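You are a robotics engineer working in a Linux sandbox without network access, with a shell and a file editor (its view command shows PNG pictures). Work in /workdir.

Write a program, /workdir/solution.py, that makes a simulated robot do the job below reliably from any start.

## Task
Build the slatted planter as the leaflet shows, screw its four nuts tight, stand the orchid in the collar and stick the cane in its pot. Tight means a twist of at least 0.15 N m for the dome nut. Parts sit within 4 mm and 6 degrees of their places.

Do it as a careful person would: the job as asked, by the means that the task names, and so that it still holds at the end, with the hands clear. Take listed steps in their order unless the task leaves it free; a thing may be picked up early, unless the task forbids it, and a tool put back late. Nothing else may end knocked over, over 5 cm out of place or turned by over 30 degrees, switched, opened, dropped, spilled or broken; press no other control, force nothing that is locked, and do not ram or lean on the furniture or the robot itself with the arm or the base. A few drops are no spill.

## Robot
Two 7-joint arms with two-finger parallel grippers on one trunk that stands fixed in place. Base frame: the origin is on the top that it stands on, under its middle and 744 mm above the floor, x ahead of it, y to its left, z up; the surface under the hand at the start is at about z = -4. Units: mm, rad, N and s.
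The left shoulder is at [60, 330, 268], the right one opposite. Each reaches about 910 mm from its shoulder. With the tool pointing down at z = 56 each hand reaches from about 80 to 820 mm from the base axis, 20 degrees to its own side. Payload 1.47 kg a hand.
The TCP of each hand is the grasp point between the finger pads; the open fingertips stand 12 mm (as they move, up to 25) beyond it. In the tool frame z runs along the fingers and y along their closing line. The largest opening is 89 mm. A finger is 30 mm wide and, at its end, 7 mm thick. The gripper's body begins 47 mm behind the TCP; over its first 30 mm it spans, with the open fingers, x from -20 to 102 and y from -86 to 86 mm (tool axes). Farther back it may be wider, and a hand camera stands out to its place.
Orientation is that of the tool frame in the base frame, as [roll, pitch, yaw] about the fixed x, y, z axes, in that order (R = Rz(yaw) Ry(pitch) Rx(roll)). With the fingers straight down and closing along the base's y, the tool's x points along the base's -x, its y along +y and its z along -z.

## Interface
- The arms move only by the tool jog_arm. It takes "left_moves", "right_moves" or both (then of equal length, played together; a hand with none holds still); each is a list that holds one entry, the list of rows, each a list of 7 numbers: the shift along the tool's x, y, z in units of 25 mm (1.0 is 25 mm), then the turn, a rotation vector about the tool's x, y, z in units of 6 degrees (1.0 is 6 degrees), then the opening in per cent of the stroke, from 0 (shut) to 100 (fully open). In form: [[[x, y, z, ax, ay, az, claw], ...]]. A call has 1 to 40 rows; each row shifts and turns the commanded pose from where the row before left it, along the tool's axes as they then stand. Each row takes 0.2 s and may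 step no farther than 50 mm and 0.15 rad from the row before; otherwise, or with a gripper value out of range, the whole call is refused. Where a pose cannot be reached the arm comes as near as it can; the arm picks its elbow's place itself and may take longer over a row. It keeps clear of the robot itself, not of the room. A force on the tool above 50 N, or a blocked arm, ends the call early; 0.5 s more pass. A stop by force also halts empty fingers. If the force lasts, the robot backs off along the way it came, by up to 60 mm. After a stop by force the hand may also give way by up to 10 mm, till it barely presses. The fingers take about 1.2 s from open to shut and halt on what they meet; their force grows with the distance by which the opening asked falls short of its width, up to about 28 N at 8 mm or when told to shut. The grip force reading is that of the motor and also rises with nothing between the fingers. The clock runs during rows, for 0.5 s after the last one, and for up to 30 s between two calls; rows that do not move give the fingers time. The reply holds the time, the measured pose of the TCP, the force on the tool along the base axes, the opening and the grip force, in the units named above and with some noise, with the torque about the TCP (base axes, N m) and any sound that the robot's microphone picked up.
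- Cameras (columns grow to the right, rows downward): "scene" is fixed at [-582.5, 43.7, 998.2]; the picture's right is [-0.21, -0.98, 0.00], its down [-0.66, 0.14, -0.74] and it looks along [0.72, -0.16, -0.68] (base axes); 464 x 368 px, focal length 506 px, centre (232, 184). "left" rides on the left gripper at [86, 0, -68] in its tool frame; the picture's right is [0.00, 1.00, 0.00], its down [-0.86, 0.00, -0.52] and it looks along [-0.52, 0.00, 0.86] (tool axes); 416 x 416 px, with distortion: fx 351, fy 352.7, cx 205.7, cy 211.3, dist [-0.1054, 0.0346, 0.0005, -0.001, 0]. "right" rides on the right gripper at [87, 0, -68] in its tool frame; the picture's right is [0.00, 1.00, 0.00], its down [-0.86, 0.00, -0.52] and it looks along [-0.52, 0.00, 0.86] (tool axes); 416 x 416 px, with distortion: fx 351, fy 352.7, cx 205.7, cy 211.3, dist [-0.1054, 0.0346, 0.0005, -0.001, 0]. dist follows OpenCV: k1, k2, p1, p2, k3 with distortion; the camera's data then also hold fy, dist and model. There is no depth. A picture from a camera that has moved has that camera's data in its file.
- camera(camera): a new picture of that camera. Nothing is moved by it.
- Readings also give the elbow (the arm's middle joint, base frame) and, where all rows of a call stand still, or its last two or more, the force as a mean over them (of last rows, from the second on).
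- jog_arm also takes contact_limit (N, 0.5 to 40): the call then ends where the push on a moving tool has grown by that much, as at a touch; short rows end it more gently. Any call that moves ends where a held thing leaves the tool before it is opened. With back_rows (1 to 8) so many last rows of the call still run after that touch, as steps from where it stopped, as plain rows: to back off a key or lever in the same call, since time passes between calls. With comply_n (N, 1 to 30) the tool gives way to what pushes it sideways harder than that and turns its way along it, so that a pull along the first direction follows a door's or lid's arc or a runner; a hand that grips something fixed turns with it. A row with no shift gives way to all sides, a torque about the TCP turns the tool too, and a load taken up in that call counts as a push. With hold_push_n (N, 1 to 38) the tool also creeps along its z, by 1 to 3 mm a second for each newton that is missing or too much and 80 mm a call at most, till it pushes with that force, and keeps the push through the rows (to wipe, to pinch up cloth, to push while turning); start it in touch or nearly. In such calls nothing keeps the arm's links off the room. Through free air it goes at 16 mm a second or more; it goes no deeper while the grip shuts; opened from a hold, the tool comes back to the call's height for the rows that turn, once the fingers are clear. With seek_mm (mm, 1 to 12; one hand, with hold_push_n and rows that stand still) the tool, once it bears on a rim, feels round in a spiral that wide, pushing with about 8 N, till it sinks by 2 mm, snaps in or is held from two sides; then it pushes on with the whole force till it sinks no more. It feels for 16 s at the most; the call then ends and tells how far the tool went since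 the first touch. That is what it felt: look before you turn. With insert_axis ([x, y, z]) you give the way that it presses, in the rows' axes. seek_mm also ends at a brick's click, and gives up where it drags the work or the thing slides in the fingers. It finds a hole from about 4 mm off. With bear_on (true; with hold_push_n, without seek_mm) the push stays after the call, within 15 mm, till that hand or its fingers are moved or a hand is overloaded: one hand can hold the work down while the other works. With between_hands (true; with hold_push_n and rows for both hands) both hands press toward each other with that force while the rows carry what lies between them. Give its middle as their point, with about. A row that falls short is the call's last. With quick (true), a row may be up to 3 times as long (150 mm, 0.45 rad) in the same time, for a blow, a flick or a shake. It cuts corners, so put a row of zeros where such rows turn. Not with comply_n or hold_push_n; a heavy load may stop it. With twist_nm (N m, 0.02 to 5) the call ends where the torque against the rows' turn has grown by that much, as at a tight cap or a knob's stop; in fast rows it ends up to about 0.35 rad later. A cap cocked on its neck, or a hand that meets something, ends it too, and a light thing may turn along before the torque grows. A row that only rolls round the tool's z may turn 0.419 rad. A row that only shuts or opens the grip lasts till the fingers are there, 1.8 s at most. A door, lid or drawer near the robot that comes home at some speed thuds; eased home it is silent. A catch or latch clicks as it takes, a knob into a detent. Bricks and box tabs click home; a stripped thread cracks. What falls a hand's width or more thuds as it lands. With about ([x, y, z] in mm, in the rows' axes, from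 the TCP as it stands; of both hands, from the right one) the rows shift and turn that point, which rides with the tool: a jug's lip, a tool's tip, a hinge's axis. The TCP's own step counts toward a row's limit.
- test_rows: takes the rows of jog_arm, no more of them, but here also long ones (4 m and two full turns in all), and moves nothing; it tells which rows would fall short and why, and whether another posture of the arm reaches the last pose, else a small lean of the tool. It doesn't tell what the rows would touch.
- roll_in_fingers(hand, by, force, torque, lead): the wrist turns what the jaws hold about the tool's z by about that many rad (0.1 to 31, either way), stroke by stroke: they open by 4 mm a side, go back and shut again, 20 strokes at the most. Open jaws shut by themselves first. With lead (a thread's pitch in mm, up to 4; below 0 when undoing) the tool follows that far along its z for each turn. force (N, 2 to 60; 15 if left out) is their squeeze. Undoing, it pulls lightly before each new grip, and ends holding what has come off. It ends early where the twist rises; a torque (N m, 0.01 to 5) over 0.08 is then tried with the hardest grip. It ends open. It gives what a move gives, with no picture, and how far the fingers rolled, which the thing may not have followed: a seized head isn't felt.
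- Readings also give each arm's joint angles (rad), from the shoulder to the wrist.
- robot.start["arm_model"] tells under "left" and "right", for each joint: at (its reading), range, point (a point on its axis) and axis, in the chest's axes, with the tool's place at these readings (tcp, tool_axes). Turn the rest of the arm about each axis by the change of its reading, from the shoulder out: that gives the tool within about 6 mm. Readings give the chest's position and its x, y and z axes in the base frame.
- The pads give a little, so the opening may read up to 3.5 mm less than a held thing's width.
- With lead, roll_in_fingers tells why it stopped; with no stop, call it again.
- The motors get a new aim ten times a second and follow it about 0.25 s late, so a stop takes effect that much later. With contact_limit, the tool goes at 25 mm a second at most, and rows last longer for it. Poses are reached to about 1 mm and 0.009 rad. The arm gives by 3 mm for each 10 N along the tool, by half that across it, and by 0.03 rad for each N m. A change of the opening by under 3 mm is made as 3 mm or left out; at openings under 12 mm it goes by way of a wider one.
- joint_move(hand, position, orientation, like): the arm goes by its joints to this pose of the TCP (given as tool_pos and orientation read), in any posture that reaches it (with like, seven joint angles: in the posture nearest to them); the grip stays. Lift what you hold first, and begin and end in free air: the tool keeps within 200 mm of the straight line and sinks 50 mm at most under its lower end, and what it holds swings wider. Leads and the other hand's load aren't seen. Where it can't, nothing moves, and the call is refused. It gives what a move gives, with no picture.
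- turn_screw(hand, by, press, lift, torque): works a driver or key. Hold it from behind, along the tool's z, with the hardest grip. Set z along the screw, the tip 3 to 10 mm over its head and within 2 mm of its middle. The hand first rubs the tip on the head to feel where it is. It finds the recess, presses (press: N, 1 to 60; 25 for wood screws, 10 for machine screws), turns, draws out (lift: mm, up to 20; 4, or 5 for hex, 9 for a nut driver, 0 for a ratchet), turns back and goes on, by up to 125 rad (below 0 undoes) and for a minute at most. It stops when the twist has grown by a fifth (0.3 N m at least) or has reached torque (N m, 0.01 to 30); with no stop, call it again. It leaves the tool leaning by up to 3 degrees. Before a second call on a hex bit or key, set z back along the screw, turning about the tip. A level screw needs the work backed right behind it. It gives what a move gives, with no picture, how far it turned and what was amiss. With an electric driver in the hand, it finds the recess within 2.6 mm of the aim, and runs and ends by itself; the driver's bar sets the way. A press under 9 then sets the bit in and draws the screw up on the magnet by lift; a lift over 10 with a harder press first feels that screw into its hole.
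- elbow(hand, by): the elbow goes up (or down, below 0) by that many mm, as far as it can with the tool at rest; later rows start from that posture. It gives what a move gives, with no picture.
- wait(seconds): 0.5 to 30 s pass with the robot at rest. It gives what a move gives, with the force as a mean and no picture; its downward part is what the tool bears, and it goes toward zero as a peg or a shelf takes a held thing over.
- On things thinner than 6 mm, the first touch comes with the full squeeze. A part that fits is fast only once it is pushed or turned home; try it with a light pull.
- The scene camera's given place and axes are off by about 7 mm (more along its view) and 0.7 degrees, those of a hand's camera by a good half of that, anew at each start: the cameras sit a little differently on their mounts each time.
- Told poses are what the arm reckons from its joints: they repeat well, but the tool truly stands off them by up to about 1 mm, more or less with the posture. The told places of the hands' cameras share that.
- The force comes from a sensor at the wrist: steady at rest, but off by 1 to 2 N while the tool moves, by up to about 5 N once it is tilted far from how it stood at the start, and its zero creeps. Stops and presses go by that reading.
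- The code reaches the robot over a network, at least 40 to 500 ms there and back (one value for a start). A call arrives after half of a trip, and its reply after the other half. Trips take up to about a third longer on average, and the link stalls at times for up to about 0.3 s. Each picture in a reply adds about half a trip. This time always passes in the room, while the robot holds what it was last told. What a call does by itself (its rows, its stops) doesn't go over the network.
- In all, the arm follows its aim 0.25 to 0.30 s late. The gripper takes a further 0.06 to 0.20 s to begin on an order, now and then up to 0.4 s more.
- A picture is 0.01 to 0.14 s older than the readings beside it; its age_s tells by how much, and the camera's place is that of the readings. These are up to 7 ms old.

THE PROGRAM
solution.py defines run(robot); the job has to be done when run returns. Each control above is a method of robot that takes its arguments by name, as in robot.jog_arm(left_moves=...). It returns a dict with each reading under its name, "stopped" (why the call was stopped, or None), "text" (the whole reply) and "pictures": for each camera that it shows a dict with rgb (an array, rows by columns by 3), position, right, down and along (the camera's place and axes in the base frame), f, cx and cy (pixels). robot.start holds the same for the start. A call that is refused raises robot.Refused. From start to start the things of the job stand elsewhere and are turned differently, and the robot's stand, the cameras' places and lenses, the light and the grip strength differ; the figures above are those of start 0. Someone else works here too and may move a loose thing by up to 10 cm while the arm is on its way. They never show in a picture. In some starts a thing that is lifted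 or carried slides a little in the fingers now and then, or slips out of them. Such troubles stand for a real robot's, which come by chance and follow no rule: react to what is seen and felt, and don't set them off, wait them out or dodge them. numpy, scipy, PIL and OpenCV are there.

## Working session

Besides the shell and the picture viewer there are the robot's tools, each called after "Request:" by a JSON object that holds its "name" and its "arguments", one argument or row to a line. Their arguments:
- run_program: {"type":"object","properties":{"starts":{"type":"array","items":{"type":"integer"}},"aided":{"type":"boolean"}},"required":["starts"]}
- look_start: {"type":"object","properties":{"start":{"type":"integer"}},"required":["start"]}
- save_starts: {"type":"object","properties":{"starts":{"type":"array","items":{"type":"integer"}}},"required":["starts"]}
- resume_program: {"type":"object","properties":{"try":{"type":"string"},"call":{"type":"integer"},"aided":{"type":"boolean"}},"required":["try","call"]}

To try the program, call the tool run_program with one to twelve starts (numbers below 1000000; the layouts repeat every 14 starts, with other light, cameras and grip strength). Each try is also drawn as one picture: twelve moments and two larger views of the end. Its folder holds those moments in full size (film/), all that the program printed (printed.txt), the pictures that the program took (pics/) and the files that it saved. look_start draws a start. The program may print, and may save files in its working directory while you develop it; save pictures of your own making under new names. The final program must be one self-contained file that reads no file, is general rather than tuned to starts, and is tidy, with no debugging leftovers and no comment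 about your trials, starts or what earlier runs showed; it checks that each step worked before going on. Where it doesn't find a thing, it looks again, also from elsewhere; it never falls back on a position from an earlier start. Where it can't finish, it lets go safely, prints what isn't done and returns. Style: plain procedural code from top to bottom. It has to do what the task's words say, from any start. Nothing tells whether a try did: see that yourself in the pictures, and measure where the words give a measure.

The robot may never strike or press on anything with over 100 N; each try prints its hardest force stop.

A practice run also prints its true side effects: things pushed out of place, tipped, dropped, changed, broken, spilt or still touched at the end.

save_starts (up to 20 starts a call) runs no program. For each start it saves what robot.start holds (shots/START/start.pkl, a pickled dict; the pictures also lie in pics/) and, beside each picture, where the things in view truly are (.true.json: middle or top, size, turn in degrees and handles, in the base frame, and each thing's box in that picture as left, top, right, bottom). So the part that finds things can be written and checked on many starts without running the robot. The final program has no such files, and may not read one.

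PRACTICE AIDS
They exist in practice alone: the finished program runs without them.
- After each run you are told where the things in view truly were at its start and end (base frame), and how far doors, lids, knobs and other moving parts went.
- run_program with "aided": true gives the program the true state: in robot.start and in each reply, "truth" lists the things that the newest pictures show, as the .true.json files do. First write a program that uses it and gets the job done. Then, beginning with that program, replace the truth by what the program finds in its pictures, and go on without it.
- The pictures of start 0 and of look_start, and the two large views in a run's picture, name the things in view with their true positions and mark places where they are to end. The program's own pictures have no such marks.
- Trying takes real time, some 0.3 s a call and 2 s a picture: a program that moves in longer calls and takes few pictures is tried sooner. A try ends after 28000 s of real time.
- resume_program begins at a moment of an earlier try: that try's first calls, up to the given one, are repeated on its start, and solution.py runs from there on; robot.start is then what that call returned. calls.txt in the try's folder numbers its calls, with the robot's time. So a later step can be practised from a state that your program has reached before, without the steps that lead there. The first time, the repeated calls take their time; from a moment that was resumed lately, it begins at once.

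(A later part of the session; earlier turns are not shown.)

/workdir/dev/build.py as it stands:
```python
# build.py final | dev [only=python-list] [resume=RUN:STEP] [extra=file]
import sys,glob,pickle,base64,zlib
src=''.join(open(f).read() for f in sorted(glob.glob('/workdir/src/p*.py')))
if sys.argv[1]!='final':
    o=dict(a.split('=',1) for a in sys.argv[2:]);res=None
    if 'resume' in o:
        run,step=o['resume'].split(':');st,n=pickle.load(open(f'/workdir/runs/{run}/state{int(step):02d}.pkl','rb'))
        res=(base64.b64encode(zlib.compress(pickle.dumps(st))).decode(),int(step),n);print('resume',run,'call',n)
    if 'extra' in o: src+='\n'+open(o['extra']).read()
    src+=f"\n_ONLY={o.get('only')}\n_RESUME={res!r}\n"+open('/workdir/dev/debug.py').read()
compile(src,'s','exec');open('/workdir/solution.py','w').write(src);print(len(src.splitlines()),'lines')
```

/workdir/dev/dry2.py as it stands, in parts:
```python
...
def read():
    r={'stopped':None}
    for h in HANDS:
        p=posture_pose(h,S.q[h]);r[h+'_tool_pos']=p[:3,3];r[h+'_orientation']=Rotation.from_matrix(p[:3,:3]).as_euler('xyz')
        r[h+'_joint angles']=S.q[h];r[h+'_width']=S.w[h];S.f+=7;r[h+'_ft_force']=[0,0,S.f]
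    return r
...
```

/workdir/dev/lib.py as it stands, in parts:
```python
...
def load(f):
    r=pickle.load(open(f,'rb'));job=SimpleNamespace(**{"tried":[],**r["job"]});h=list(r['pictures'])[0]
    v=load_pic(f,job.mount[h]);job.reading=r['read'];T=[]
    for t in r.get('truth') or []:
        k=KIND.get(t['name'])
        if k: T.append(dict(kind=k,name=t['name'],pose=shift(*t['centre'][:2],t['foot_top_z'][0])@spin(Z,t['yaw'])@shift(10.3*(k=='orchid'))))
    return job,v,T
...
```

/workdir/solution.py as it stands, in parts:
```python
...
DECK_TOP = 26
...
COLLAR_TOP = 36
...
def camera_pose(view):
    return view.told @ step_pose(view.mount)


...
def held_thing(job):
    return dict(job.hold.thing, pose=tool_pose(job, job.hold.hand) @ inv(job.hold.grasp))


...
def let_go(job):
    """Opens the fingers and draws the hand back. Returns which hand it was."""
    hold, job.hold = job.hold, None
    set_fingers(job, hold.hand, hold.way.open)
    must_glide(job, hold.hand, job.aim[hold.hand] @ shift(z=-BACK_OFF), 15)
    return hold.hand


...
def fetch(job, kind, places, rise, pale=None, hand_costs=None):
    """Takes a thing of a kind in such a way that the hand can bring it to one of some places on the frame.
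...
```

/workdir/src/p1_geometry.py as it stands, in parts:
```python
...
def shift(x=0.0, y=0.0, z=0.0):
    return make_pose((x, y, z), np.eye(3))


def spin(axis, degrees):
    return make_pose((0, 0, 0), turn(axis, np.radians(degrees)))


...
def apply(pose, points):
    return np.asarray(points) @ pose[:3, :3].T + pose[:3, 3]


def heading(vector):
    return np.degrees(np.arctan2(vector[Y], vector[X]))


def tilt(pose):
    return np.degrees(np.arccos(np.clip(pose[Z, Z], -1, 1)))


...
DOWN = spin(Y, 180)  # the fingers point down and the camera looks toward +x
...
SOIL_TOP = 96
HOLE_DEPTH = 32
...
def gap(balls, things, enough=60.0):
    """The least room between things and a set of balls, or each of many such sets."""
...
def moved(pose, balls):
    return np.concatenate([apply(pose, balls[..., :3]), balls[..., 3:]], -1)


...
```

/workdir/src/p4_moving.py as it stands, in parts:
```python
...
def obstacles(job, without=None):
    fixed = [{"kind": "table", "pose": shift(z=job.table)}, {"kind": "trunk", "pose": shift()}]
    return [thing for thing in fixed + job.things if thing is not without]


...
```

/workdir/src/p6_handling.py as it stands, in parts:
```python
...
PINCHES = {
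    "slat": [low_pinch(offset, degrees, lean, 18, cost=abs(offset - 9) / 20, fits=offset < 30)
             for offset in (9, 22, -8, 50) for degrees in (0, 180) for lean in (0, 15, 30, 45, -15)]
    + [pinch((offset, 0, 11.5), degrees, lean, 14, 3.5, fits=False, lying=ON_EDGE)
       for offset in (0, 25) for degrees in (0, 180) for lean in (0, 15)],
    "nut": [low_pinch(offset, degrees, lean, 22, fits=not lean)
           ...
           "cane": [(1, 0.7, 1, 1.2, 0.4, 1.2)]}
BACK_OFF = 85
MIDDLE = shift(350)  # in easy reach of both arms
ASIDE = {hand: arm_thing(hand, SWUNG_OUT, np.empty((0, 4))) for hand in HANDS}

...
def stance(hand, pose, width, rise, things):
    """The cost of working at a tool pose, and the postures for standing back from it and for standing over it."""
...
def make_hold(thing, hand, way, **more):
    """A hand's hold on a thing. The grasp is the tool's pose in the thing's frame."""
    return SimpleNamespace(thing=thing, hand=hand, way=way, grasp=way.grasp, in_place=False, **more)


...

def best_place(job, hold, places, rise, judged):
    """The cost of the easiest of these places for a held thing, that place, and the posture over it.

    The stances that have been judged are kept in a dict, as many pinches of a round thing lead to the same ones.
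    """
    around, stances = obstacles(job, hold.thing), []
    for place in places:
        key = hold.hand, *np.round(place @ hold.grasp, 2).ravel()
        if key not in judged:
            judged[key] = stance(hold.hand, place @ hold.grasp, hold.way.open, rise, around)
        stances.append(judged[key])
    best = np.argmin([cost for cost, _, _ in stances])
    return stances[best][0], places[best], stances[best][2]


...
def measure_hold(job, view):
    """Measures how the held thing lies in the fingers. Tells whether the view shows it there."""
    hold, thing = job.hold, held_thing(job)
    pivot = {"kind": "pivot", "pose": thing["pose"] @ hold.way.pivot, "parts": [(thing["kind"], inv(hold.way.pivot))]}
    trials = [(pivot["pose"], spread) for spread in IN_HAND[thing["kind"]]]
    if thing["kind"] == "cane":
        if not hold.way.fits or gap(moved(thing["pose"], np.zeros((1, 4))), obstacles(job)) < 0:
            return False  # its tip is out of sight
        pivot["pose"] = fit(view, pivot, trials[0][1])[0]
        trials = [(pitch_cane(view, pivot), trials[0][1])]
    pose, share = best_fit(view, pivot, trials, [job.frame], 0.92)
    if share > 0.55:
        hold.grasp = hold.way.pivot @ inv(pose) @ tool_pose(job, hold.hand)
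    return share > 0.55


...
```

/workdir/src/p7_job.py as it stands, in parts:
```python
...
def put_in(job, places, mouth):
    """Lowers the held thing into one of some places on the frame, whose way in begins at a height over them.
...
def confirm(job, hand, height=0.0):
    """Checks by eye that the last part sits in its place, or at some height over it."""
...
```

View /workdir/dev/v107.png

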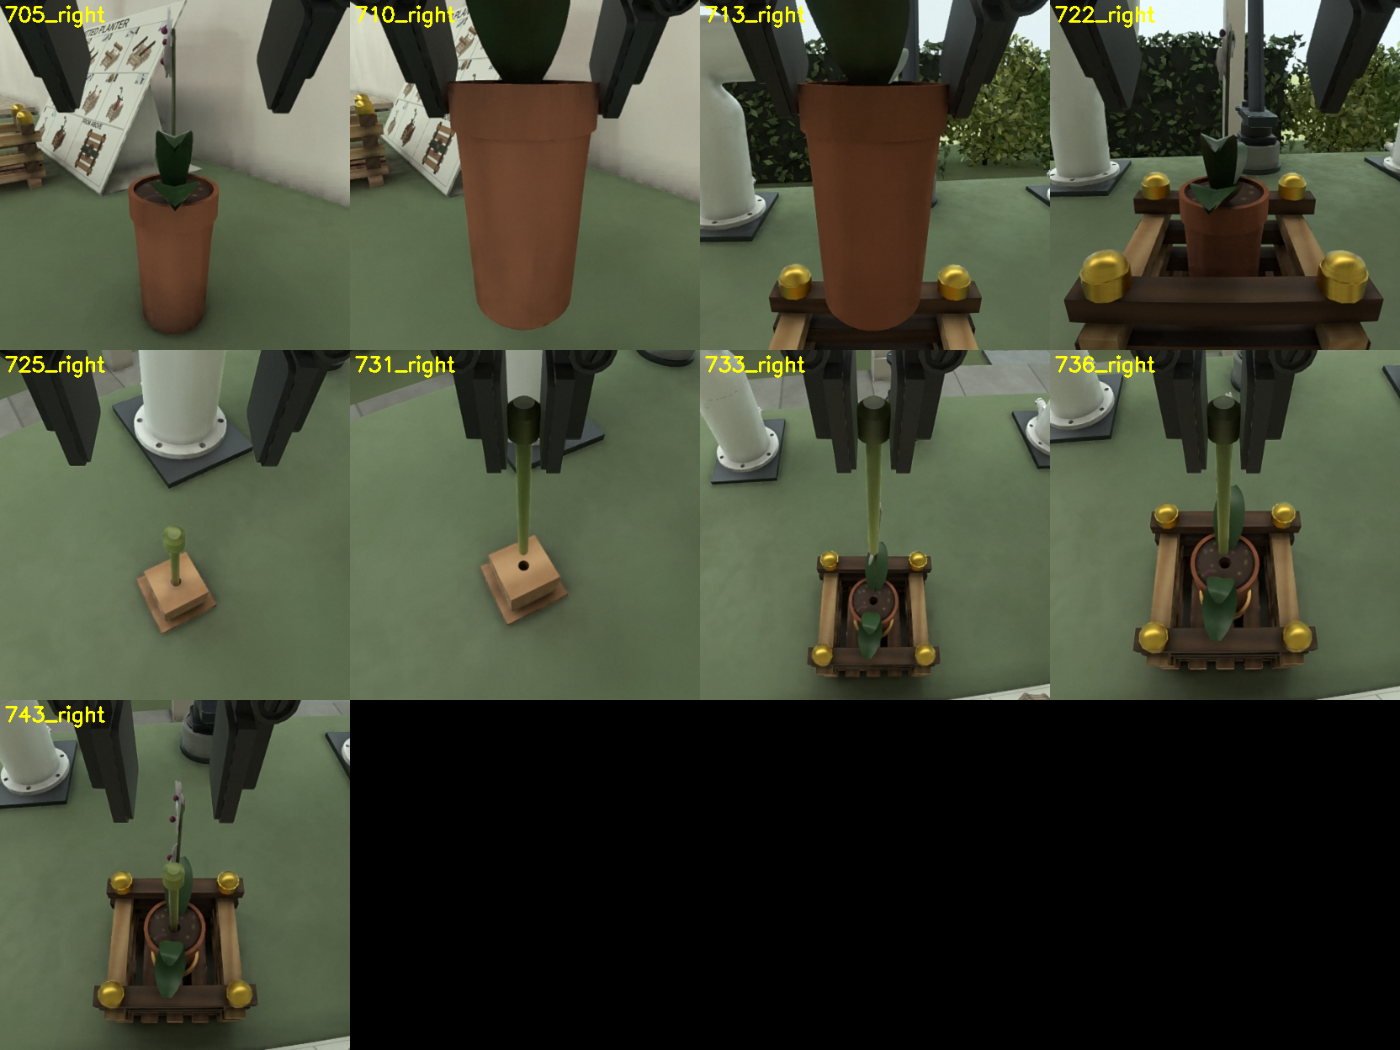

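View /workdir/dev/v116.png

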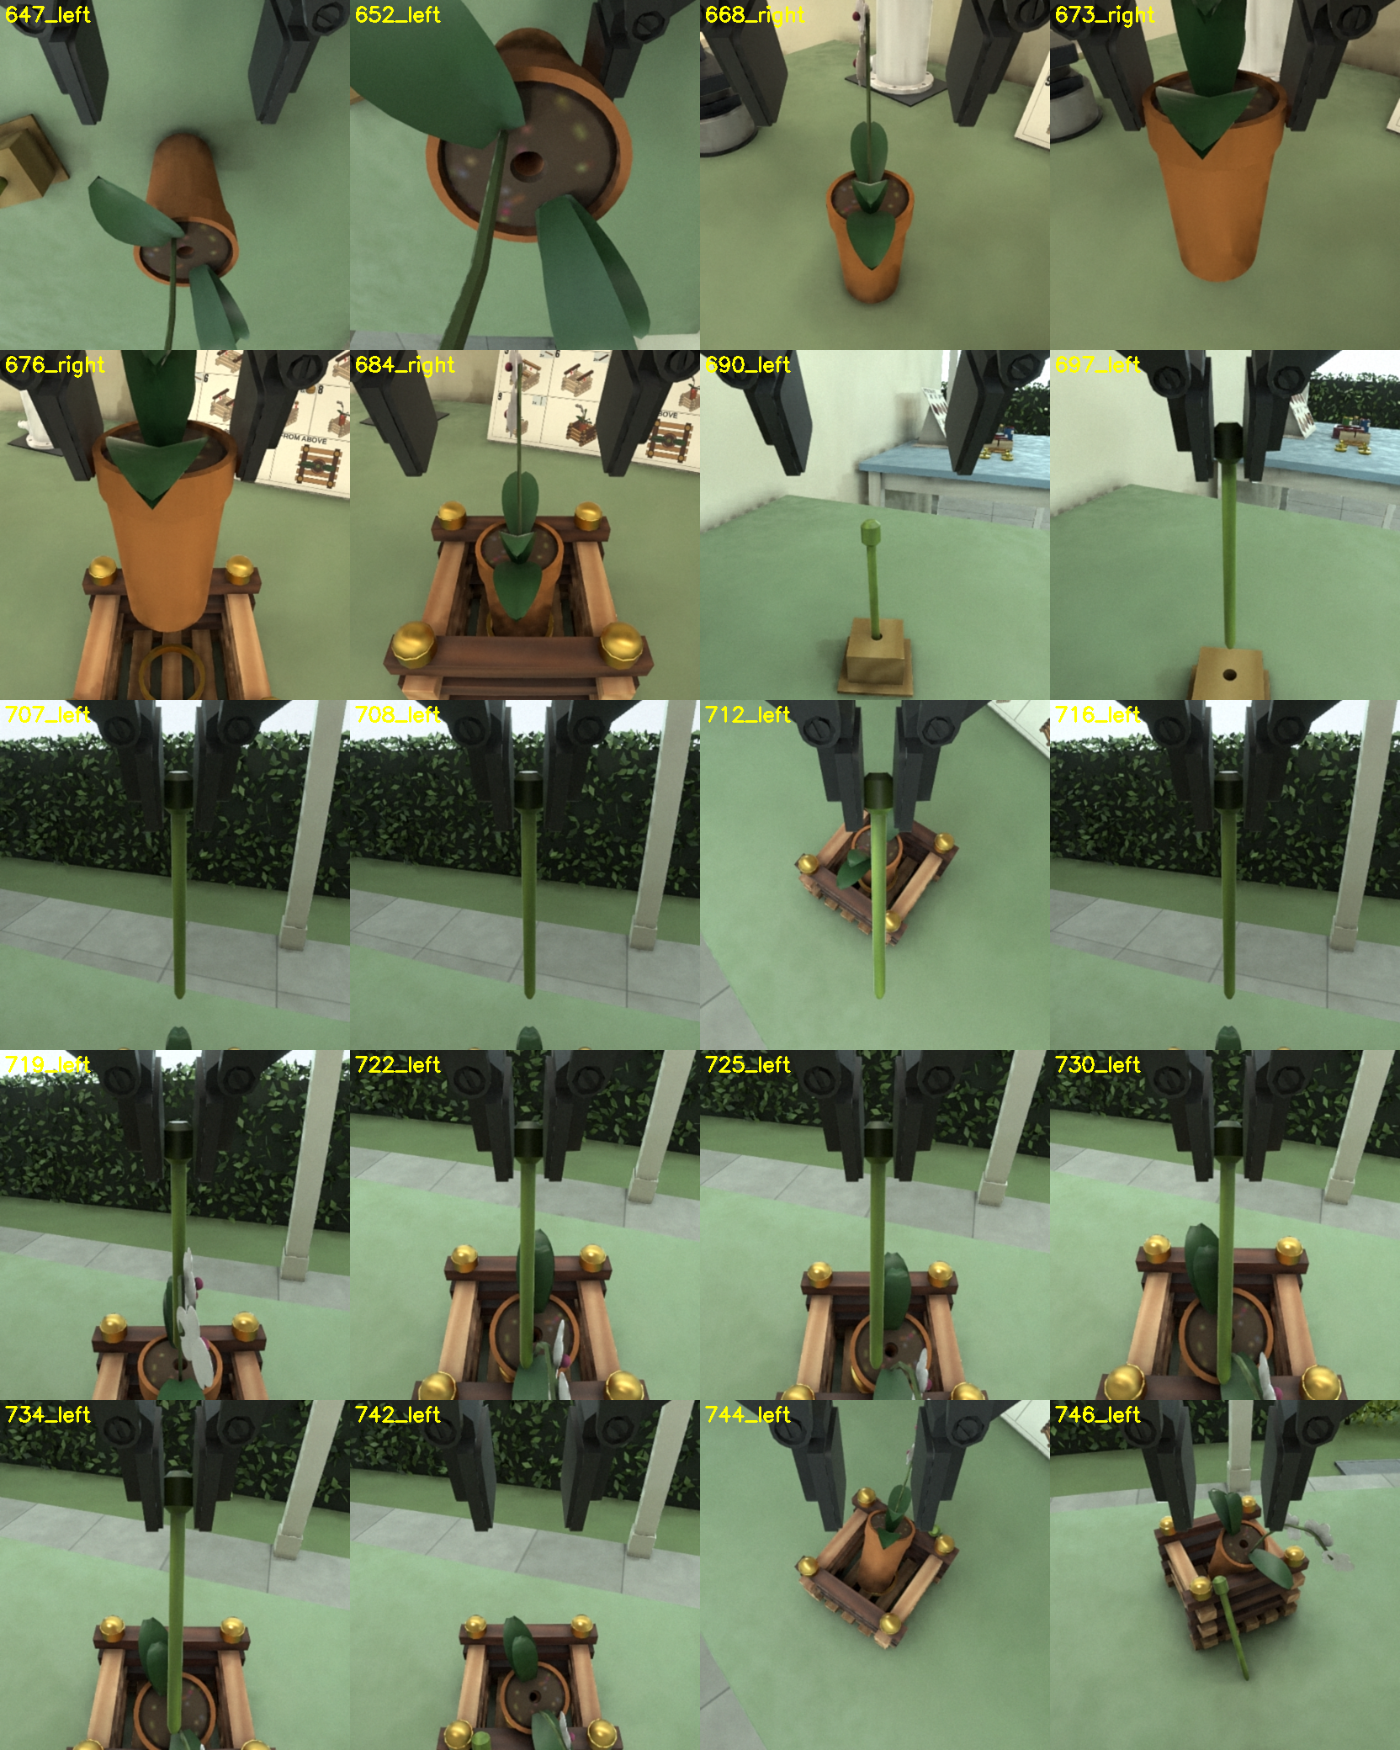

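```bash
cd /workdir; python3 - <<'E'
import json,glob,numpy as np
for s,ns in((116,(707,716,719,722,725,730,734)),(107,(705,710,713,722))):
    for n in ns:
        p=json.load(open(glob.glob(f'runs/033_start{s}/pics/{n}_*.json')[0]));a,r=p['along'],p['right']
        print(s,n,p['position'],'dip %.1f'%np.degrees(np.arcsin(-a[2])),'head %.1f'%(np.degrees(np.arctan2(r[1],r[0]))-90))
E
grep -n -A22 "^def turn_orchid" src/*.py | cut -d- -f3- ; sed -n '/^def block/,/^LYING/p' src/p1_geometry.py | head -75; grep -n -A14 "^def gap" src/p1_geometry.py | cut -d- -f2-
```

```text
116 707 [498.9, 52.6, 384.0] dip 22.9 head -65.5
116 716 [497.4, 53.2, 383.7] dip 22.8 head -65.4
116 719 [498.7, 54.9, 279.4] dip 23.7 head -65.9
116 722 [504.4, 45.0, 285.1] dip 39.5 head -65.8
116 725 [505.0, 47.5, 308.8] dip 39.5 head -65.8
116 730 [504.0, 44.0, 273.8] dip 39.4 head -65.8
116 734 [503.7, 44.2, 312.2] dip 39.4 head -65.8
107 705 [396.5, -627.5, 161.9] dip 18.8 head 53.9
107 710 [432.1, -586.0, 142.8] dip 18.9 head 56.4
107 713 [537.3, -101.1, 238.5] dip 18.8 head -183.3
107 722 [593.7, -107.8, 190.1] dip 19.0 head -184.0
src/p2_seeing.py:200:def turn_orchid(job, views, orchid, known, leeway):
    """Turns the orchid, by some degrees at the most, to where its leaves agree best with the views.

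    Where it may be the wrong way round, its flowers count as well.
    """
    masks = [unhidden(view, known) for view in views]
    poses = [orchid["pose"] @ spin(Z, degrees) for degrees in range(-leeway, leeway, 2)]
    marks = {"leaf": [(x, y * half, z) for x, z, half in np.vstack(LEAVES) if half > 5 for y in (-0.8, 0, 0.8)]}
    if leeway > 90:
        marks["petal"] = [(x + dx, y, z + dz) for x, y, z in FLOWERS for dx in (-7, 0, 7) for dz in (-7, 0, 7)]
    score = 0
    for stuff, points in marks.items():
        points = np.array([apply(pose, points) for pose in poses])
        score += level_map(job, views, masks, stuff, points[..., :2], points[..., Z] - job.table).mean(1)
    orchid["pose"] = poses[np.argmax(sum(np.roll(score, step) for step in (-1, 0, 1)))]


def block(x, y, bottom, top, half_x, half_y, corner=0):
    """A solid: middle, half sizes and the radius of its upright corners."""
    return x, y, (bottom + top) / 2, half_x, half_y, (top - bottom) / 2, corner


def post(x, y, bottom, top, radius):
    return block(x, y, bottom, top, radius, radius, radius)


def shoot(*knots):
    """Points along a leaf or a stem in the plant's plane: x, z and half the width."""
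    return np.vstack([np.linspace(a, b, int(norm(np.subtract(a, b)) / 5), endpoint=False)
                      for a, b in zip(knots, knots[1:])] + [knots[-1]])


FLOWERS = [(-25, -3.5, 173), (-45, -3.5, 193), (-72, -3.5, 188)]
STEM = shoot((-12, 98, 2), (-13, 130, 2), (-18, 160, 2))
LEAVES = [shoot((-12, 98, 4), (-30, 106, 11), (-45, 112, 11), (-58, 113, 8), (-66, 110, 3)),
          shoot((13, 100, 4), (28, 110, 10), (42, 117, 11), (55, 119, 8), (62, 116, 3)),
          shoot((12, 100, 3), (19, 120, 7), (27, 135, 8), (36, 141, 6), (42, 136, 3))]
SOLIDS = {kind: np.array(solids, float) for kind, solids in {
    "slat": [block(0, 0, 0, SLAT_HEIGHT, 74, 9)],
    "nut": [post(0, 0, 0, 10, 11.2), post(0, 0, 10, 14, 9.3), post(0, 0, 14, 17, 5.5)],
    "frame": [block(x, 0, 0, 13, 8.8, 73.8) for x in (-ROD_OFFSET, ROD_OFFSET)]
    + [block(0, y, 13, DECK_TOP, 73.8, 8.8) for y in range(-56, 57, 28)]
    + [post(x, y, DECK_TOP, ROD_TIP, 2.7) for x, y in RODS] + [post(0, 0, DECK_TOP, COLLAR_TOP, 27.2)],
    "orchid": [post(0, 0, 0, 40, 22), post(0, 0, 40, 82, 23.6), post(0, 0, 82, 98, 27.5)]
    + [block(x, y, z - high, z + high, wide, 5) for x, y, z in FLOWERS for wide, high in ((13, 7), (7, 13))]
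    + [block(x, 0, z - 2.5, z + 2.5, 2.5, half) for x, z, half in np.vstack([STEM, *LEAVES])],
    "holder": [block(0, 0, 0, 3, 30, 30), block(0, 0, 3, 34, 22, 22)],
    "cane": [post(0, 0, 0, 116, 3.1), post(0, 0, 116, 130, 6.8)],
    "pivot": [post(0, 0, 0, 0.1, 0.1)],
    "leaflet": [block(97 + 0.29 * z, 0, z - 50, z, 95 - 0.29 * z, 205, 1) for z in range(50, 300, 50)],
    "sheet": [block(0.5, 0, 0, 305, 0.5, 210)],
    "wall": [block(500, 0, -1000, 2000, 500, 3000)],
    "table": [block(0, 0, -1000, 0, 3000, 3000)],
    "trunk": [post(0, 0, 0, 100, 55), block(0, 0, 100, 140, 75, 35), post(0, 0, 140, 1200, 45)]
    + [solid for y in (-330, 330) for solid in (block(60, y, -10, 3, 80, 65), post(60, y, 3, 40, 63))],
}.items()}


ON_EDGE = shift(0, 7, 9) @ spin(X, 90)
ON_SIDE = shift(-8, 0, 10.6) @ spin(Y, 90)
ON_DOME = shift(z=18) @ spin(Y, 180)
LYING = shift(-65, 0, 6.6) @ spin(Y, 90)
199:def gap(balls, things, enough=60.0):
    """The least room between things and a set of balls, or each of many such sets."""
    centres, radii = balls[..., :3].reshape(-1, 3), balls[..., 3].ravel()
    room = np.full(len(radii), enough)
    for thing in members(things):
        if thing["kind"] == "arm":
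            room = np.minimum(room, (cdist(centres, thing["balls"][:, :3]) - thing["balls"][:, 3]).min(1) - radii)
            continue
        local = apply(inv(thing["pose"]), centres)
        middle, half = BOUNDS[thing["kind"]]
        x, y, z = (abs(local - middle) - half).T
        near = np.maximum(np.maximum(x, y), z) < radii + room
        if near.any():
            room[near] = np.minimum(room[near], distance_to(SOLIDS[thing["kind"]], local[near]) - radii[near])
    return room.reshape(balls.shape[:-1]).min(-1)
```

```bash
cd /workdir; grep -n -E "^(SOIL_TOP|HOLE_DEPTH)|86" src/*.py | cut -c1-150; python3 - <<'E'
def rep(f,a,b):
    s=open(f).read();assert s.count(a)==1,(f,a,s.count(a));open(f,'w').write(s.replace(a,b))
f='src/p6_handling.py'
rep(f,'''def best_place(job, hold, places, rise, judged):''','''def tip_hidden(hold, pose, things):
    """Tells whether the held thing is a cane whose lower end, at this pose, some things would hide from the camera."""
    if hold.thing["kind"] != "cane":
        return False
    sight_lines = np.linspace([(0, 0, z, 1) for z in range(0, 41, 10)], (*apply(hold.grasp, CAMERA), 1), 50)
    return gap(moved(pose, sight_lines.reshape(-1, 4)), things) < 0


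def best_place(job, hold, places, rise, judged):''')
rep(f,'''            judged[key] = stance(hold.hand, place @ hold.grasp, hold.way.open, rise, around)
        stances.append(judged[key])
    best = np.argmin([cost for cost, _, _ in stances])
    return stances[best][0], places[best], stances[best][2]
''','''            cost, _, over = stance(hold.hand, place @ hold.grasp, hold.way.open, rise, around)
            blind = cost < np.inf and tip_hidden(hold, shift(z=HOLE_DEPTH + 20) @ place, around)
            judged[key] = cost + 2 * blind, over
        stances.append(judged[key])
    best = np.argmin([cost for cost, _ in stances])
    return stances[best][0], places[best], stances[best][1]
''')
rep(f,'''        if not hold.way.fits or gap(moved(thing["pose"], np.zeros((1, 4))), obstacles(job)) < 0:
            return False  # its tip is out of sight
''','''        if not hold.way.fits or tip_hidden(hold, thing["pose"], obstacles(job)):
            return False
''')
rep(f,'''BACK_OFF = 85
''','''BACK_OFF = 85
CAMERA = (86, 0, -68)  # in the tool's frame
''')
E
cat > dev/t94.py <<'E'
exec(open('/workdir/dev/lib.py').read())
orch=[dict(kind='orchid',pose=shift())]
for way in PINCHES['cane'][:5]+PINCHES['cane'][-3:-2]:
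    hold=make_hold(dict(kind='cane'),'left',way)
    print('lean %3.0f'%tilt(way.grasp@DOWN),'cam',apply(way.grasp,CAMERA).round(),*[''.join('#' if tip_hidden(hold,shift(z=SOIL_TOP+h)@spin(Z,d-heading(apply(way.grasp,CAMERA))),orch) else '.' for d in range(0,360,30)) for h in(10,20,125)],
      'holder',tip_hidden(hold,shift(z=58),[dict(kind='holder',pose=shift())]))
E
python3 dev/t94.py
```

```text
src/p1_geometry.py:114:SOIL_TOP = 96
src/p1_geometry.py:115:HOLE_DEPTH = 32
src/p5_survey.py:53:    stand_off = shift(0.517 * distance - 86, 0, 68 - 0.856 * distance)
lean   0 cam [-93.   0. 209.] ......##.... ......##.... ............ holder False
lean  20 cam [-120.    0.  174.] ......##.... ......##.... ............ holder False
lean  36 cam [-128.    0.  141.] #.....#..... ......##.... ............ holder False
lean   0 cam [-79.   0. 209.] ......##.... ......##.... ............ holder False
lean  30 cam [-21.   0. 240.] ............ ............ ............ holder False
lean  36 cam [-132.    0.  141.] #.....#..... ......##.... ............ holder False
```

```bash
cd /workdir; python3 - <<'E'
def rep(f,a,b):
    s=open(f).read();assert s.count(a)==1,(f,a,s.count(a));open(f,'w').write(s.replace(a,b))
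rep('src/p6_handling.py',"CAMERA = (86, 0, -68)  # in the tool's frame\n","")
s=open('src/p1_geometry.py').read();i=s.index('\nSTROKE')+1
open('src/p1_geometry.py','w').write(s[:i]+"CAMERA = np.array([86, 0, -68])  # in the tool's frame\n"+s[i:])
rep('src/p5_survey.py',"shift(0.517 * distance - 86, 0, 68 - 0.856 * distance)","shift(*(0.517 * distance, 0, -0.856 * distance) - CAMERA)")
E
grep -n -B2 -A2 "^CAMERA =" src/p1_geometry.py; python3 dev/t94.py | head -1; python3 -c "
exec(open('/workdir/dev/lib.py').read());distance=300;print(shift(*(0.517 * distance, 0, -0.856 * distance) - CAMERA)[:3,3],0.517*300-86,68-.856*300)"; python3 dev/build.py dev 'only=[0,15,16]'
```

```text
242-LEVERS = np.array([500, 500, 300, 300, 200, 200, 80])  # roughly how far a radian of each joint moves the hand
243-SWUNG_OUT = np.array([-1.1, -0.44, 0, 1.87, 0, 1.7, 0])
244:CAMERA = np.array([86, 0, -68])  # in the tool's frame
245-STROKE = 88.8
246-SELF_MARGIN = 22  # the robot does not come nearer to itself than this
lean   0 cam [-93.   0. 209.] ......##.... ......##.... ............ holder False
[  69.1    0.  -188.8] 69.1 -188.8
2038 lines
```

Request:
{"name": "run_program", "arguments": {
  "starts": [116,102,98],
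  "aided": true
}}

```text
start 116: the program ran to its end; ended at 297 s after 141 calls; force stops 0; side effects: none; picture: runs/034_start116/film.png
truly, at the start (base frame, mm): planter frame middle [544.0, -59.0, 49.0], turned 115.0 degrees; dark slat middle [335.0, -119.0, 4.0], turned 162.0 degrees; dark slat middle [481.0, 124.0, 4.0], turned 136.0 degrees; pale slat middle [739.0, 230.0, 4.0], turned 102.0 degrees; pale slat middle [670.0, -7.0, 4.0], turned 100.0 degrees; dark slat middle [250.0, 87.0, 4.0], turned 98.0 degrees; dark slat middle [218.0, 245.0, 4.0], turned -118.0 degrees; pale slat middle [634.0, 171.0, 4.0], turned -79.0 degrees; pale slat middle [813.0, -10.0, 4.0], turned -105.0 degrees; dark slat middle [111.0, -90.0, 4.0], turned 110.0 degrees; dark slat middle [189.0, -9.0, 4.0], turned 88.0 degrees; potted orchid middle [844.0, 320.0, 100.0], turned 41.0 degrees; orchid cane middle [874.0, 201.0, 66.0], turned 27.0 degrees; dome nut middle [190.0, 139.0, 6.0], turned 0.0 degrees; dome nut middle [528.0, 241.0, 6.0], turned 164.0 degrees; dome nut middle [373.0, 136.0, 6.0], turned 54.0 degrees
truly, at the end (base frame, mm): planter frame middle [544.0, -59.0, 49.0], turned 115.0 degrees; dark slat middle [335.0, -119.0, 4.0], turned 162.0 degrees; dark slat middle [481.0, 124.0, 4.0], turned 136.0 degrees; pale slat middle [739.0, 230.0, 4.0], turned 102.0 degrees; pale slat middle [670.0, -7.0, 4.0], turned 100.0 degrees; dark slat middle [250.0, 87.0, 4.0], turned 98.0 degrees; dark slat middle [218.0, 245.0, 4.0], turned -118.0 degrees; pale slat middle [634.0, 171.0, 4.0], turned -79.0 degrees; pale slat middle [813.0, -10.0, 4.0], turned -105.0 degrees; dark slat middle [111.0, -90.0, 4.0], turned 110.0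 degrees; dark slat middle [189.0, -9.0, 4.0], turned 88.0 degrees; potted orchid middle [549.0, -67.0, 126.0], turned 115.0 degrees; orchid cane middle [543.0, -60.0, 152.0], turned -72.0 degrees; dome nut middle [190.0, 139.0, 6.0], turned 0.0 degrees; dome nut middle [528.0, 241.0, 6.0], turned 164.0 degrees; dome nut middle [373.0, 136.0, 6.0], turned 54.0 degrees

start 102: the program ran to its end; ended at 319 s after 145 calls; force stops 0; side effects: none; picture: runs/034_start102/film.png
truly, at the start (base frame, mm): planter frame middle [545.0, -58.0, 43.0], turned 115.0 degrees; dark slat middle [335.0, -119.0, -2.0], turned 162.0 degrees; dark slat middle [481.0, 124.0, -2.0], turned 136.0 degrees; pale slat middle [739.0, 231.0, -2.0], turned 102.0 degrees; pale slat middle [670.0, -7.0, -2.0], turned 100.0 degrees; dark slat middle [250.0, 87.0, -2.0], turned 98.0 degrees; dark slat middle [218.0, 245.0, -2.0], turned -118.0 degrees; pale slat middle [634.0, 171.0, -2.0], turned -79.0 degrees; pale slat middle [813.0, -10.0, -2.0], turned -105.0 degrees; dark slat middle [111.0, -90.0, -2.0], turned 110.0 degrees; dark slat middle [189.0, -9.0, -2.0], turned 88.0 degrees; potted orchid middle [844.0, 321.0, 94.0], turned 41.0 degrees; orchid cane middle [873.0, 201.0, 60.0], turned 27.0 degrees; dome nut middle [190.0, 139.0, 0.0], turned 0.0 degrees; dome nut middle [528.0, 241.0, 0.0], turned 164.0 degrees; dome nut middle [373.0, 137.0, 0.0], turned 54.0 degrees
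truly, at the end (base frame, mm): planter frame middle [544.0, -58.0, 43.0], turned 115.0 degrees; dark slat middle [335.0, -119.0, -2.0], turned 162.0 degrees; dark slat middle [481.0, 124.0, -2.0], turned 136.0 degrees; pale slat middle [739.0, 231.0, -2.0], turned 102.0 degrees; pale slat middle [670.0, -7.0, -2.0], turned 100.0 degrees; dark slat middle [250.0, 87.0, -2.0], turned 98.0 degrees; dark slat middle [218.0, 245.0, -2.0], turned -118.0 degrees; pale slat middle [634.0, 171.0, -2.0], turned -79.0 degrees; pale slat middle [813.0, -10.0, -2.0], turned -105.0 degrees; dark slat middle [111.0, -90.0, -2.0], turned 110.0 degrees; dark slat middle [189.0, -9.0, -2.0], turned 88.0 degrees; potted orchid middle [550.0, -65.0, 120.0], turned 115.0 degrees; orchid cane middle [545.0, -58.0, 146.0], turned -69.0 degrees; dome nut middle [190.0, 139.0, 0.0], turned 0.0 degrees; dome nut middle [528.0, 241.0, 0.0], turned 164.0 degrees; dome nut middle [373.0, 137.0, 0.0], turned 54.0 degrees

start 98: the program ran to its end; ended at 276 s after 122 calls; force stops 0; side effects: none; picture: runs/034_start98/film.png
truly, at the start (base frame, mm): planter frame middle [486.0, -164.0, 47.0], turned -51.0 degrees; dark slat middle [375.0, -366.0, 1.0], turned -36.0 degrees; dark slat middle [383.0, -76.0, 1.0], turned 54.0 degrees; pale slat middle [526.0, -286.0, 1.0], turned 45.0 degrees; pale slat middle [575.0, -302.0, 1.0], turned 49.0 degrees; dark slat middle [410.0, 71.0, 1.0], turned -43.0 degrees; dark slat middle [206.0, 164.0, 1.0], turned -126.0 degrees; pale slat middle [553.0, -468.0, 1.0], turned 48.0 degrees; pale slat middle [617.0, -526.0, 1.0], turned 36.0 degrees; dark slat middle [264.0, -76.0, 1.0], turned 30.0 degrees; dark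 slat middle [101.0, -62.0, 1.0], turned 38.0 degrees; potted orchid middle [793.0, -323.0, 97.0], turned -6.0 degrees; orchid cane middle [755.0, -454.0, 63.0], turned -53.0 degrees; dome nut middle [204.0, -236.0, 3.0], turned 156.0 degrees; dome nut middle [126.0, 172.0, 3.0], turned -82.0 degrees; dome nut middle [349.0, 70.0, 3.0], turned -63.0 degrees
truly, at the end (base frame, mm): planter frame middle [486.0, -164.0, 47.0], turned -51.0 degrees; dark slat middle [375.0, -366.0, 1.0], turned -36.0 degrees; dark slat middle [383.0, -76.0, 1.0], turned 54.0 degrees; pale slat middle [526.0, -286.0, 1.0], turned 45.0 degrees; pale slat middle [575.0, -302.0, 1.0], turned 49.0 degrees; dark slat middle [410.0, 71.0, 1.0], turned -43.0 degrees; dark slat middle [206.0, 164.0, 1.0], turned -126.0 degrees; pale slat middle [553.0, -468.0, 1.0], turned 48.0 degrees; pale slat middle [617.0, -526.0, 1.0], turned 36.0 degrees; dark slat middle [264.0, -76.0, 1.0], turned 30.0 degrees; dark slat middle [101.0, -62.0, 1.0], turned 38.0 degrees; potted orchid middle [481.0, -157.0, 123.0], turned -52.0 degrees; orchid cane middle [488.0, -165.0, 149.0], turned 18.0 degrees; dome nut middle [204.0, -236.0, 3.0], turned 156.0 degrees; dome nut middle [126.0, 172.0, 3.0], turned -82.0 degrees; dome nut middle [349.0, 70.0, 3.0], turned -63.0 degrees
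```

```bash
cd /workdir; python3 dev/build.py final; awk 'length>120' solution.py; for d in runs/034_start*; do echo "== $d"; sed -n '/^STEP 16/,$p' $d/printed.txt | grep -E "best_hold|fit pivot|Trouble|planter is|Not done|CRASH" | cut -c1-130 | tail -9; grep TRUTH $d/printed.txt | tail -1 | grep -o -E "\('(orchid|d cane| frame)[^)]*\)"; done
```

```text
1966 lines
== runs/034_start102
  fit pivot (871.5 203.2 164.7 h29.8 t2.5) d[ 0.13 -0.58  0.46 -0.04 -0.37 -0.12] share 0.93 [0.1s]
  fit pivot (871.5 203.1 164.7 h29.8 t2.4) d[-0.13 -0.06  0.04  0.03 -0.32 -0.01] share 0.93 [0.1s]
  fit pivot (543.1 -53.6 354.3 h-65.3 t0.6) d[ 0.09  0.19  0.37  0.43 -0.25  0.03] share 0.90 [0.1s]
  fit pivot (543.1 -53.5 354.3 h-65.3 t0.6) d[-0.03  0.01  0.02 -0.   -0.25  0.  ] share 0.90 [0.1s]
  fit pivot (542.9 -54.2 354.9 h-65.1 t0.9) d[-0.39  0.17 -0.16  0.07 -0.11  0.04] share 0.85 [0.1s]
  fit pivot (542.9 -54.2 354.9 h-65.1 t0.9) d[-0.    0.04  0.01 -0.03 -0.25  0.01] share 0.85 [0.1s]
  fit pivot (542.6 -52.3 248.8 h-64.5 t0.8) d[-1.24  0.6   0.58 -0.49  0.44  0.11] share 0.86 [0.1s]
  fit pivot (542.5 -52.0 248.9 h-64.5 t1.1) d[-0.25  0.08  0.07 -0.04 -0.03  0.02] share 0.91 [0.1s]
The planter is finished.
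(' frame', [544.0, -58.0, 43.0], 115.0, 0)
('orchid', [550.0, -65.0, 120.0], 115.0, 0)
('d cane', [545.0, -58.0, 146.0], -69.0, 2)
== runs/034_start116
  fit pivot (870.8 202.7 170.8 h30.0 t2.2) d[ 0.29  0.05  0.79 -0.11 -0.4   0.01] share 0.87 [0.1s]
  fit pivot (870.7 202.6 170.8 h30.0 t2.2) d[-0.05  0.02  0.01 -0.01 -0.3   0.  ] share 0.86 [0.1s]
  fit pivot (542.3 -55.2 359.8 h-65.4 t0.8) d[ 0.14  0.21  0.05 -0.05 -0.13  0.04] share 0.81 [0.1s]
  fit pivot (542.4 -55.3 359.8 h-65.4 t0.7) d[ 0.15  0.04 -0.01 -0.03 -0.18  0.01] share 0.86 [0.1s]
  fit pivot (542.6 -55.3 359.8 h-65.2 t0.6) d[-0.07 -0.14 -0.99  0.09 -0.1  -0.03] share 0.85 [0.1s]
  fit pivot (542.6 -55.4 359.8 h-65.2 t0.5) d[ 0.15 -0.05 -0.03  0.04 -0.17 -0.01] share 0.82 [0.1s]
  fit pivot (541.8 -54.3 253.6 h-65.4 t0.4) d[-0.17  0.12  0.5  -0.21 -0.01  0.02] share 0.84 [0.1s]
  fit pivot (541.6 -53.7 253.8 h-65.4 t1.4) d[-0.57  0.05  0.15 -0.06 -0.07  0.01] share 0.87 [0.1s]
The planter is finished.
(' frame', [544.0, -59.0, 49.0], 115.0, 0)
('orchid', [549.0, -67.0, 126.0], 115.0, 0)
('d cane', [543.0, -60.0, 152.0], -72.0, 3)
== runs/034_start98
  best_hold 1.47 right (754.0 -452.0 -2.8 h0.0 t0.0) pick 0.93 grasp (-7.8 -13.5 139.5 h60.0 t20.0) [0.0s]
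  fit pivot (756.6 -460.0 168.3 h59.8 t2.7) d[ 0.91 -0.34  1.07  0.35 -0.18 -0.12] share 0.95 [0.1s]
  fit pivot (756.9 -459.9 168.2 h59.7 t2.8) d[ 0.23 -0.13 -0.09  0.09 -0.19 -0.05] share 0.95 [0.1s]
  fit pivot (491.3 -169.0 358.0 h128.5 t0.3) d[-0.46 -0.05 -0.42 -0.02 -0.02 -0.02] share 0.94 [0.1s]
  fit pivot (491.3 -169.0 357.9 h128.5 t0.3) d[ 0.04 -0.01 -0.08  0.   -0.18 -0.  ] share 0.94 [0.1s]
  fit pivot (492.4 -170.3 252.6 h129.1 t0.7) d[-0.03  0.3   0.58  0.43  0.02  0.11] share 0.79 [0.1s]
  fit pivot (492.3 -170.3 252.6 h129.1 t0.6) d[ 0.05  0.04 -0.02 -0.04 -0.18  0.01] share 0.81 [0.1s]
The planter is finished.
(' frame', [486.0, -164.0, 47.0], -51.0, 0)
('orchid', [481.0, -157.0, 123.0], -52.0, 0)
('d cane', [488.0, -165.0, 149.0], 18.0, 1)
```

```bash
cd /workdir; cat > dev/x_flip.py <<'E'
def stand_orchid(job):
    places = [shift(z=DECK_TOP) @ spin(Z, degrees) for degrees in (0, 180)]
    places = [p for p in places if (job.frame["pose"] @ p)[1, 0] < 0]
    fetch(job, "orchid", places, 115)
    put_in(job, places, COLLAR_TOP - DECK_TOP)
    confirm(job, let_go(job))
_mh = measure_hold
def measure_hold(job, view):
    r = _mh(job, view)
    if job.hold.thing["kind"] == "cane":
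        print("MH", r, "hidden", tip_hidden(job.hold, held_thing(job)["pose"], obstacles(job)), "side %.0f" % heading(apply(inv(job.frame["pose"] @ job.built[-1][1]), camera_pose(view)[:3, 3])))
    return r
E
grep -A7 "^def stand_orchid" src/p7_job.py | tail -4; python3 dev/build.py dev 'only=[0,15,16]' extra=dev/x_flip.py; grep -c "^def stand_orchid" solution.py
```

```text
    put_in(job, places, COLLAR_TOP - DECK_TOP)
    confirm(job, let_go(job))


2051 lines
2
```

Request:
{"name": "run_program", "arguments": {
  "starts": [116,102],
  "aided": true
}}

```text
start 116: the program ran to its end; ended at 1776 s after 513 calls; force stops 0; side effects: none; picture: runs/035_start116/film.png
truly, at the start (base frame, mm): planter frame middle [544.0, -59.0, 49.0], turned 115.0 degrees; dark slat middle [335.0, -119.0, 4.0], turned 162.0 degrees; dark slat middle [481.0, 124.0, 4.0], turned 136.0 degrees; pale slat middle [739.0, 230.0, 4.0], turned 102.0 degrees; pale slat middle [670.0, -7.0, 4.0], turned 100.0 degrees; dark slat middle [250.0, 87.0, 4.0], turned 98.0 degrees; dark slat middle [218.0, 245.0, 4.0], turned -118.0 degrees; pale slat middle [634.0, 171.0, 4.0], turned -79.0 degrees; pale slat middle [813.0, -10.0, 4.0], turned -105.0 degrees; dark slat middle [111.0, -90.0, 4.0], turned 110.0 degrees; dark slat middle [189.0, -9.0, 4.0], turned 88.0 degrees; potted orchid middle [844.0, 320.0, 100.0], turned 41.0 degrees; orchid cane middle [874.0, 201.0, 66.0], turned 27.0 degrees; dome nut middle [190.0, 139.0, 6.0], turned 0.0 degrees; dome nut middle [528.0, 241.0, 6.0], turned 164.0 degrees; dome nut middle [373.0, 136.0, 6.0], turned 54.0 degrees
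truly, at the end (base frame, mm): planter frame middle [545.0, -59.0, 49.0], turned 115.0 degrees; dark slat middle [335.0, -119.0, 4.0], turned 162.0 degrees; dark slat middle [481.0, 124.0, 4.0], turned 136.0 degrees; pale slat middle [739.0, 230.0, 4.0], turned 102.0 degrees; pale slat middle [670.0, -7.0, 4.0], turned 100.0 degrees; dark slat middle [250.0, 87.0, 4.0], turned 98.0 degrees; dark slat middle [218.0, 245.0, 4.0], turned -118.0 degrees; pale slat middle [634.0, 171.0, 4.0], turned -79.0 degrees; pale slat middle [813.0, -10.0, 4.0], turned -105.0 degrees; dark slat middle [111.0, -90.0, 4.0], turned 110.0 degrees; dark slat middle [189.0, -9.0, 4.0], turned 88.0 degrees; potted orchid middle [541.0, -51.0, 126.0], turned -65.0 degrees; orchid cane middle [586.0, 15.0, 25.0], turned -82.0 degrees; dome nut middle [190.0, 139.0, 6.0], turned 0.0 degrees; dome nut middle [528.0, 241.0, 6.0], turned 164.0 degrees; dome nut middle [373.0, 136.0, 6.0], turned 54.0 degrees

start 102: the program ran to its end; ended at 357 s after 161 calls; force stops 0; side effects: none; picture: runs/035_start102/film.png
truly, at the start (base frame, mm): planter frame middle [545.0, -58.0, 43.0], turned 115.0 degrees; dark slat middle [335.0, -119.0, -2.0], turned 162.0 degrees; dark slat middle [481.0, 124.0, -2.0], turned 136.0 degrees; pale slat middle [739.0, 231.0, -2.0], turned 102.0 degrees; pale slat middle [670.0, -7.0, -2.0], turned 100.0 degrees; dark slat middle [250.0, 87.0, -2.0], turned 98.0 degrees; dark slat middle [218.0, 245.0, -2.0], turned -118.0 degrees; pale slat middle [634.0, 171.0, -2.0], turned -79.0 degrees; pale slat middle [813.0, -10.0, -2.0], turned -105.0 degrees; dark slat middle [111.0, -90.0, -2.0], turned 110.0 degrees; dark slat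 middle [189.0, -9.0, -2.0], turned 88.0 degrees; potted orchid middle [844.0, 321.0, 94.0], turned 41.0 degrees; orchid cane middle [873.0, 201.0, 60.0], turned 27.0 degrees; dome nut middle [190.0, 139.0, 0.0], turned 0.0 degrees; dome nut middle [528.0, 241.0, 0.0], turned 164.0 degrees; dome nut middle [373.0, 137.0, 0.0], turned 54.0 degrees
truly, at the end (base frame, mm): planter frame middle [545.0, -58.0, 43.0], turned 115.0 degrees; dark slat middle [335.0, -119.0, -2.0], turned 162.0 degrees; dark slat middle [481.0, 124.0, -2.0], turned 136.0 degrees; pale slat middle [739.0, 231.0, -2.0], turned 102.0 degrees; pale slat middle [670.0, -7.0, -2.0], turned 100.0 degrees; dark slat middle [250.0, 87.0, -2.0], turned 98.0 degrees; dark slat middle [218.0, 245.0, -2.0], turned -118.0 degrees; pale slat middle [634.0, 171.0, -2.0], turned -79.0 degrees; pale slat middle [813.0, -10.0, -2.0], turned -105.0 degrees; dark slat middle [111.0, -90.0, -2.0], turned 110.0 degrees; dark slat middle [189.0, -9.0, -2.0], turned 88.0 degrees; potted orchid middle [540.0, -50.0, 120.0], turned -71.0 degrees; orchid cane middle [545.0, -61.0, 146.0], turned -69.0 degrees; dome nut middle [190.0, 139.0, 0.0], turned 0.0 degrees; dome nut middle [528.0, 241.0, 0.0], turned 164.0 degrees; dome nut middle [373.0, 137.0, 0.0], turned 54.0 degrees
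```

```bash
cd /workdir; python3 dev/build.py final; for d in runs/035_start*; do echo "== $d"; grep -E "^MH|Trouble|planter is|Not done|CRASH" $d/printed.txt | cut -c1-130 | tail -9; grep TRUTH $d/printed.txt | tail -1 | grep -o -E "\('(orchid|d cane| frame)[^)]*\)"; done
```

```text
1966 lines
== runs/035_start102
MH True hidden False side 109
MH True hidden False side 178
MH True hidden False side 178
MH False hidden True side 178
MH False hidden True side 178
MH False hidden True side 178
MH False hidden True side 178
MH False hidden True side 178
The planter is finished.
(' frame', [545.0, -58.0, 43.0], 115.0, 0)
('orchid', [540.0, -50.0, 120.0], -71.0, 0)
('d cane', [545.0, -61.0, 146.0], -69.0, 3)
== runs/035_start116
MH True hidden False side 108
Trouble with the cane: stopped (left hand): the held thing left the tool; the commanded pose is now the measured one
Trouble with the cane: no cane is within reach
Trouble with the cane: no cane is within reach
Trouble with the cane: no cane is within reach
Trouble with the cane: no cane is within reach
Not done: the cane
(' frame', [545.0, -59.0, 49.0], 115.0, 0)
('orchid', [541.0, -51.0, 126.0], -65.0, 0)
('d cane', [874.0, 201.0, 66.0], 27.0, 3)
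```

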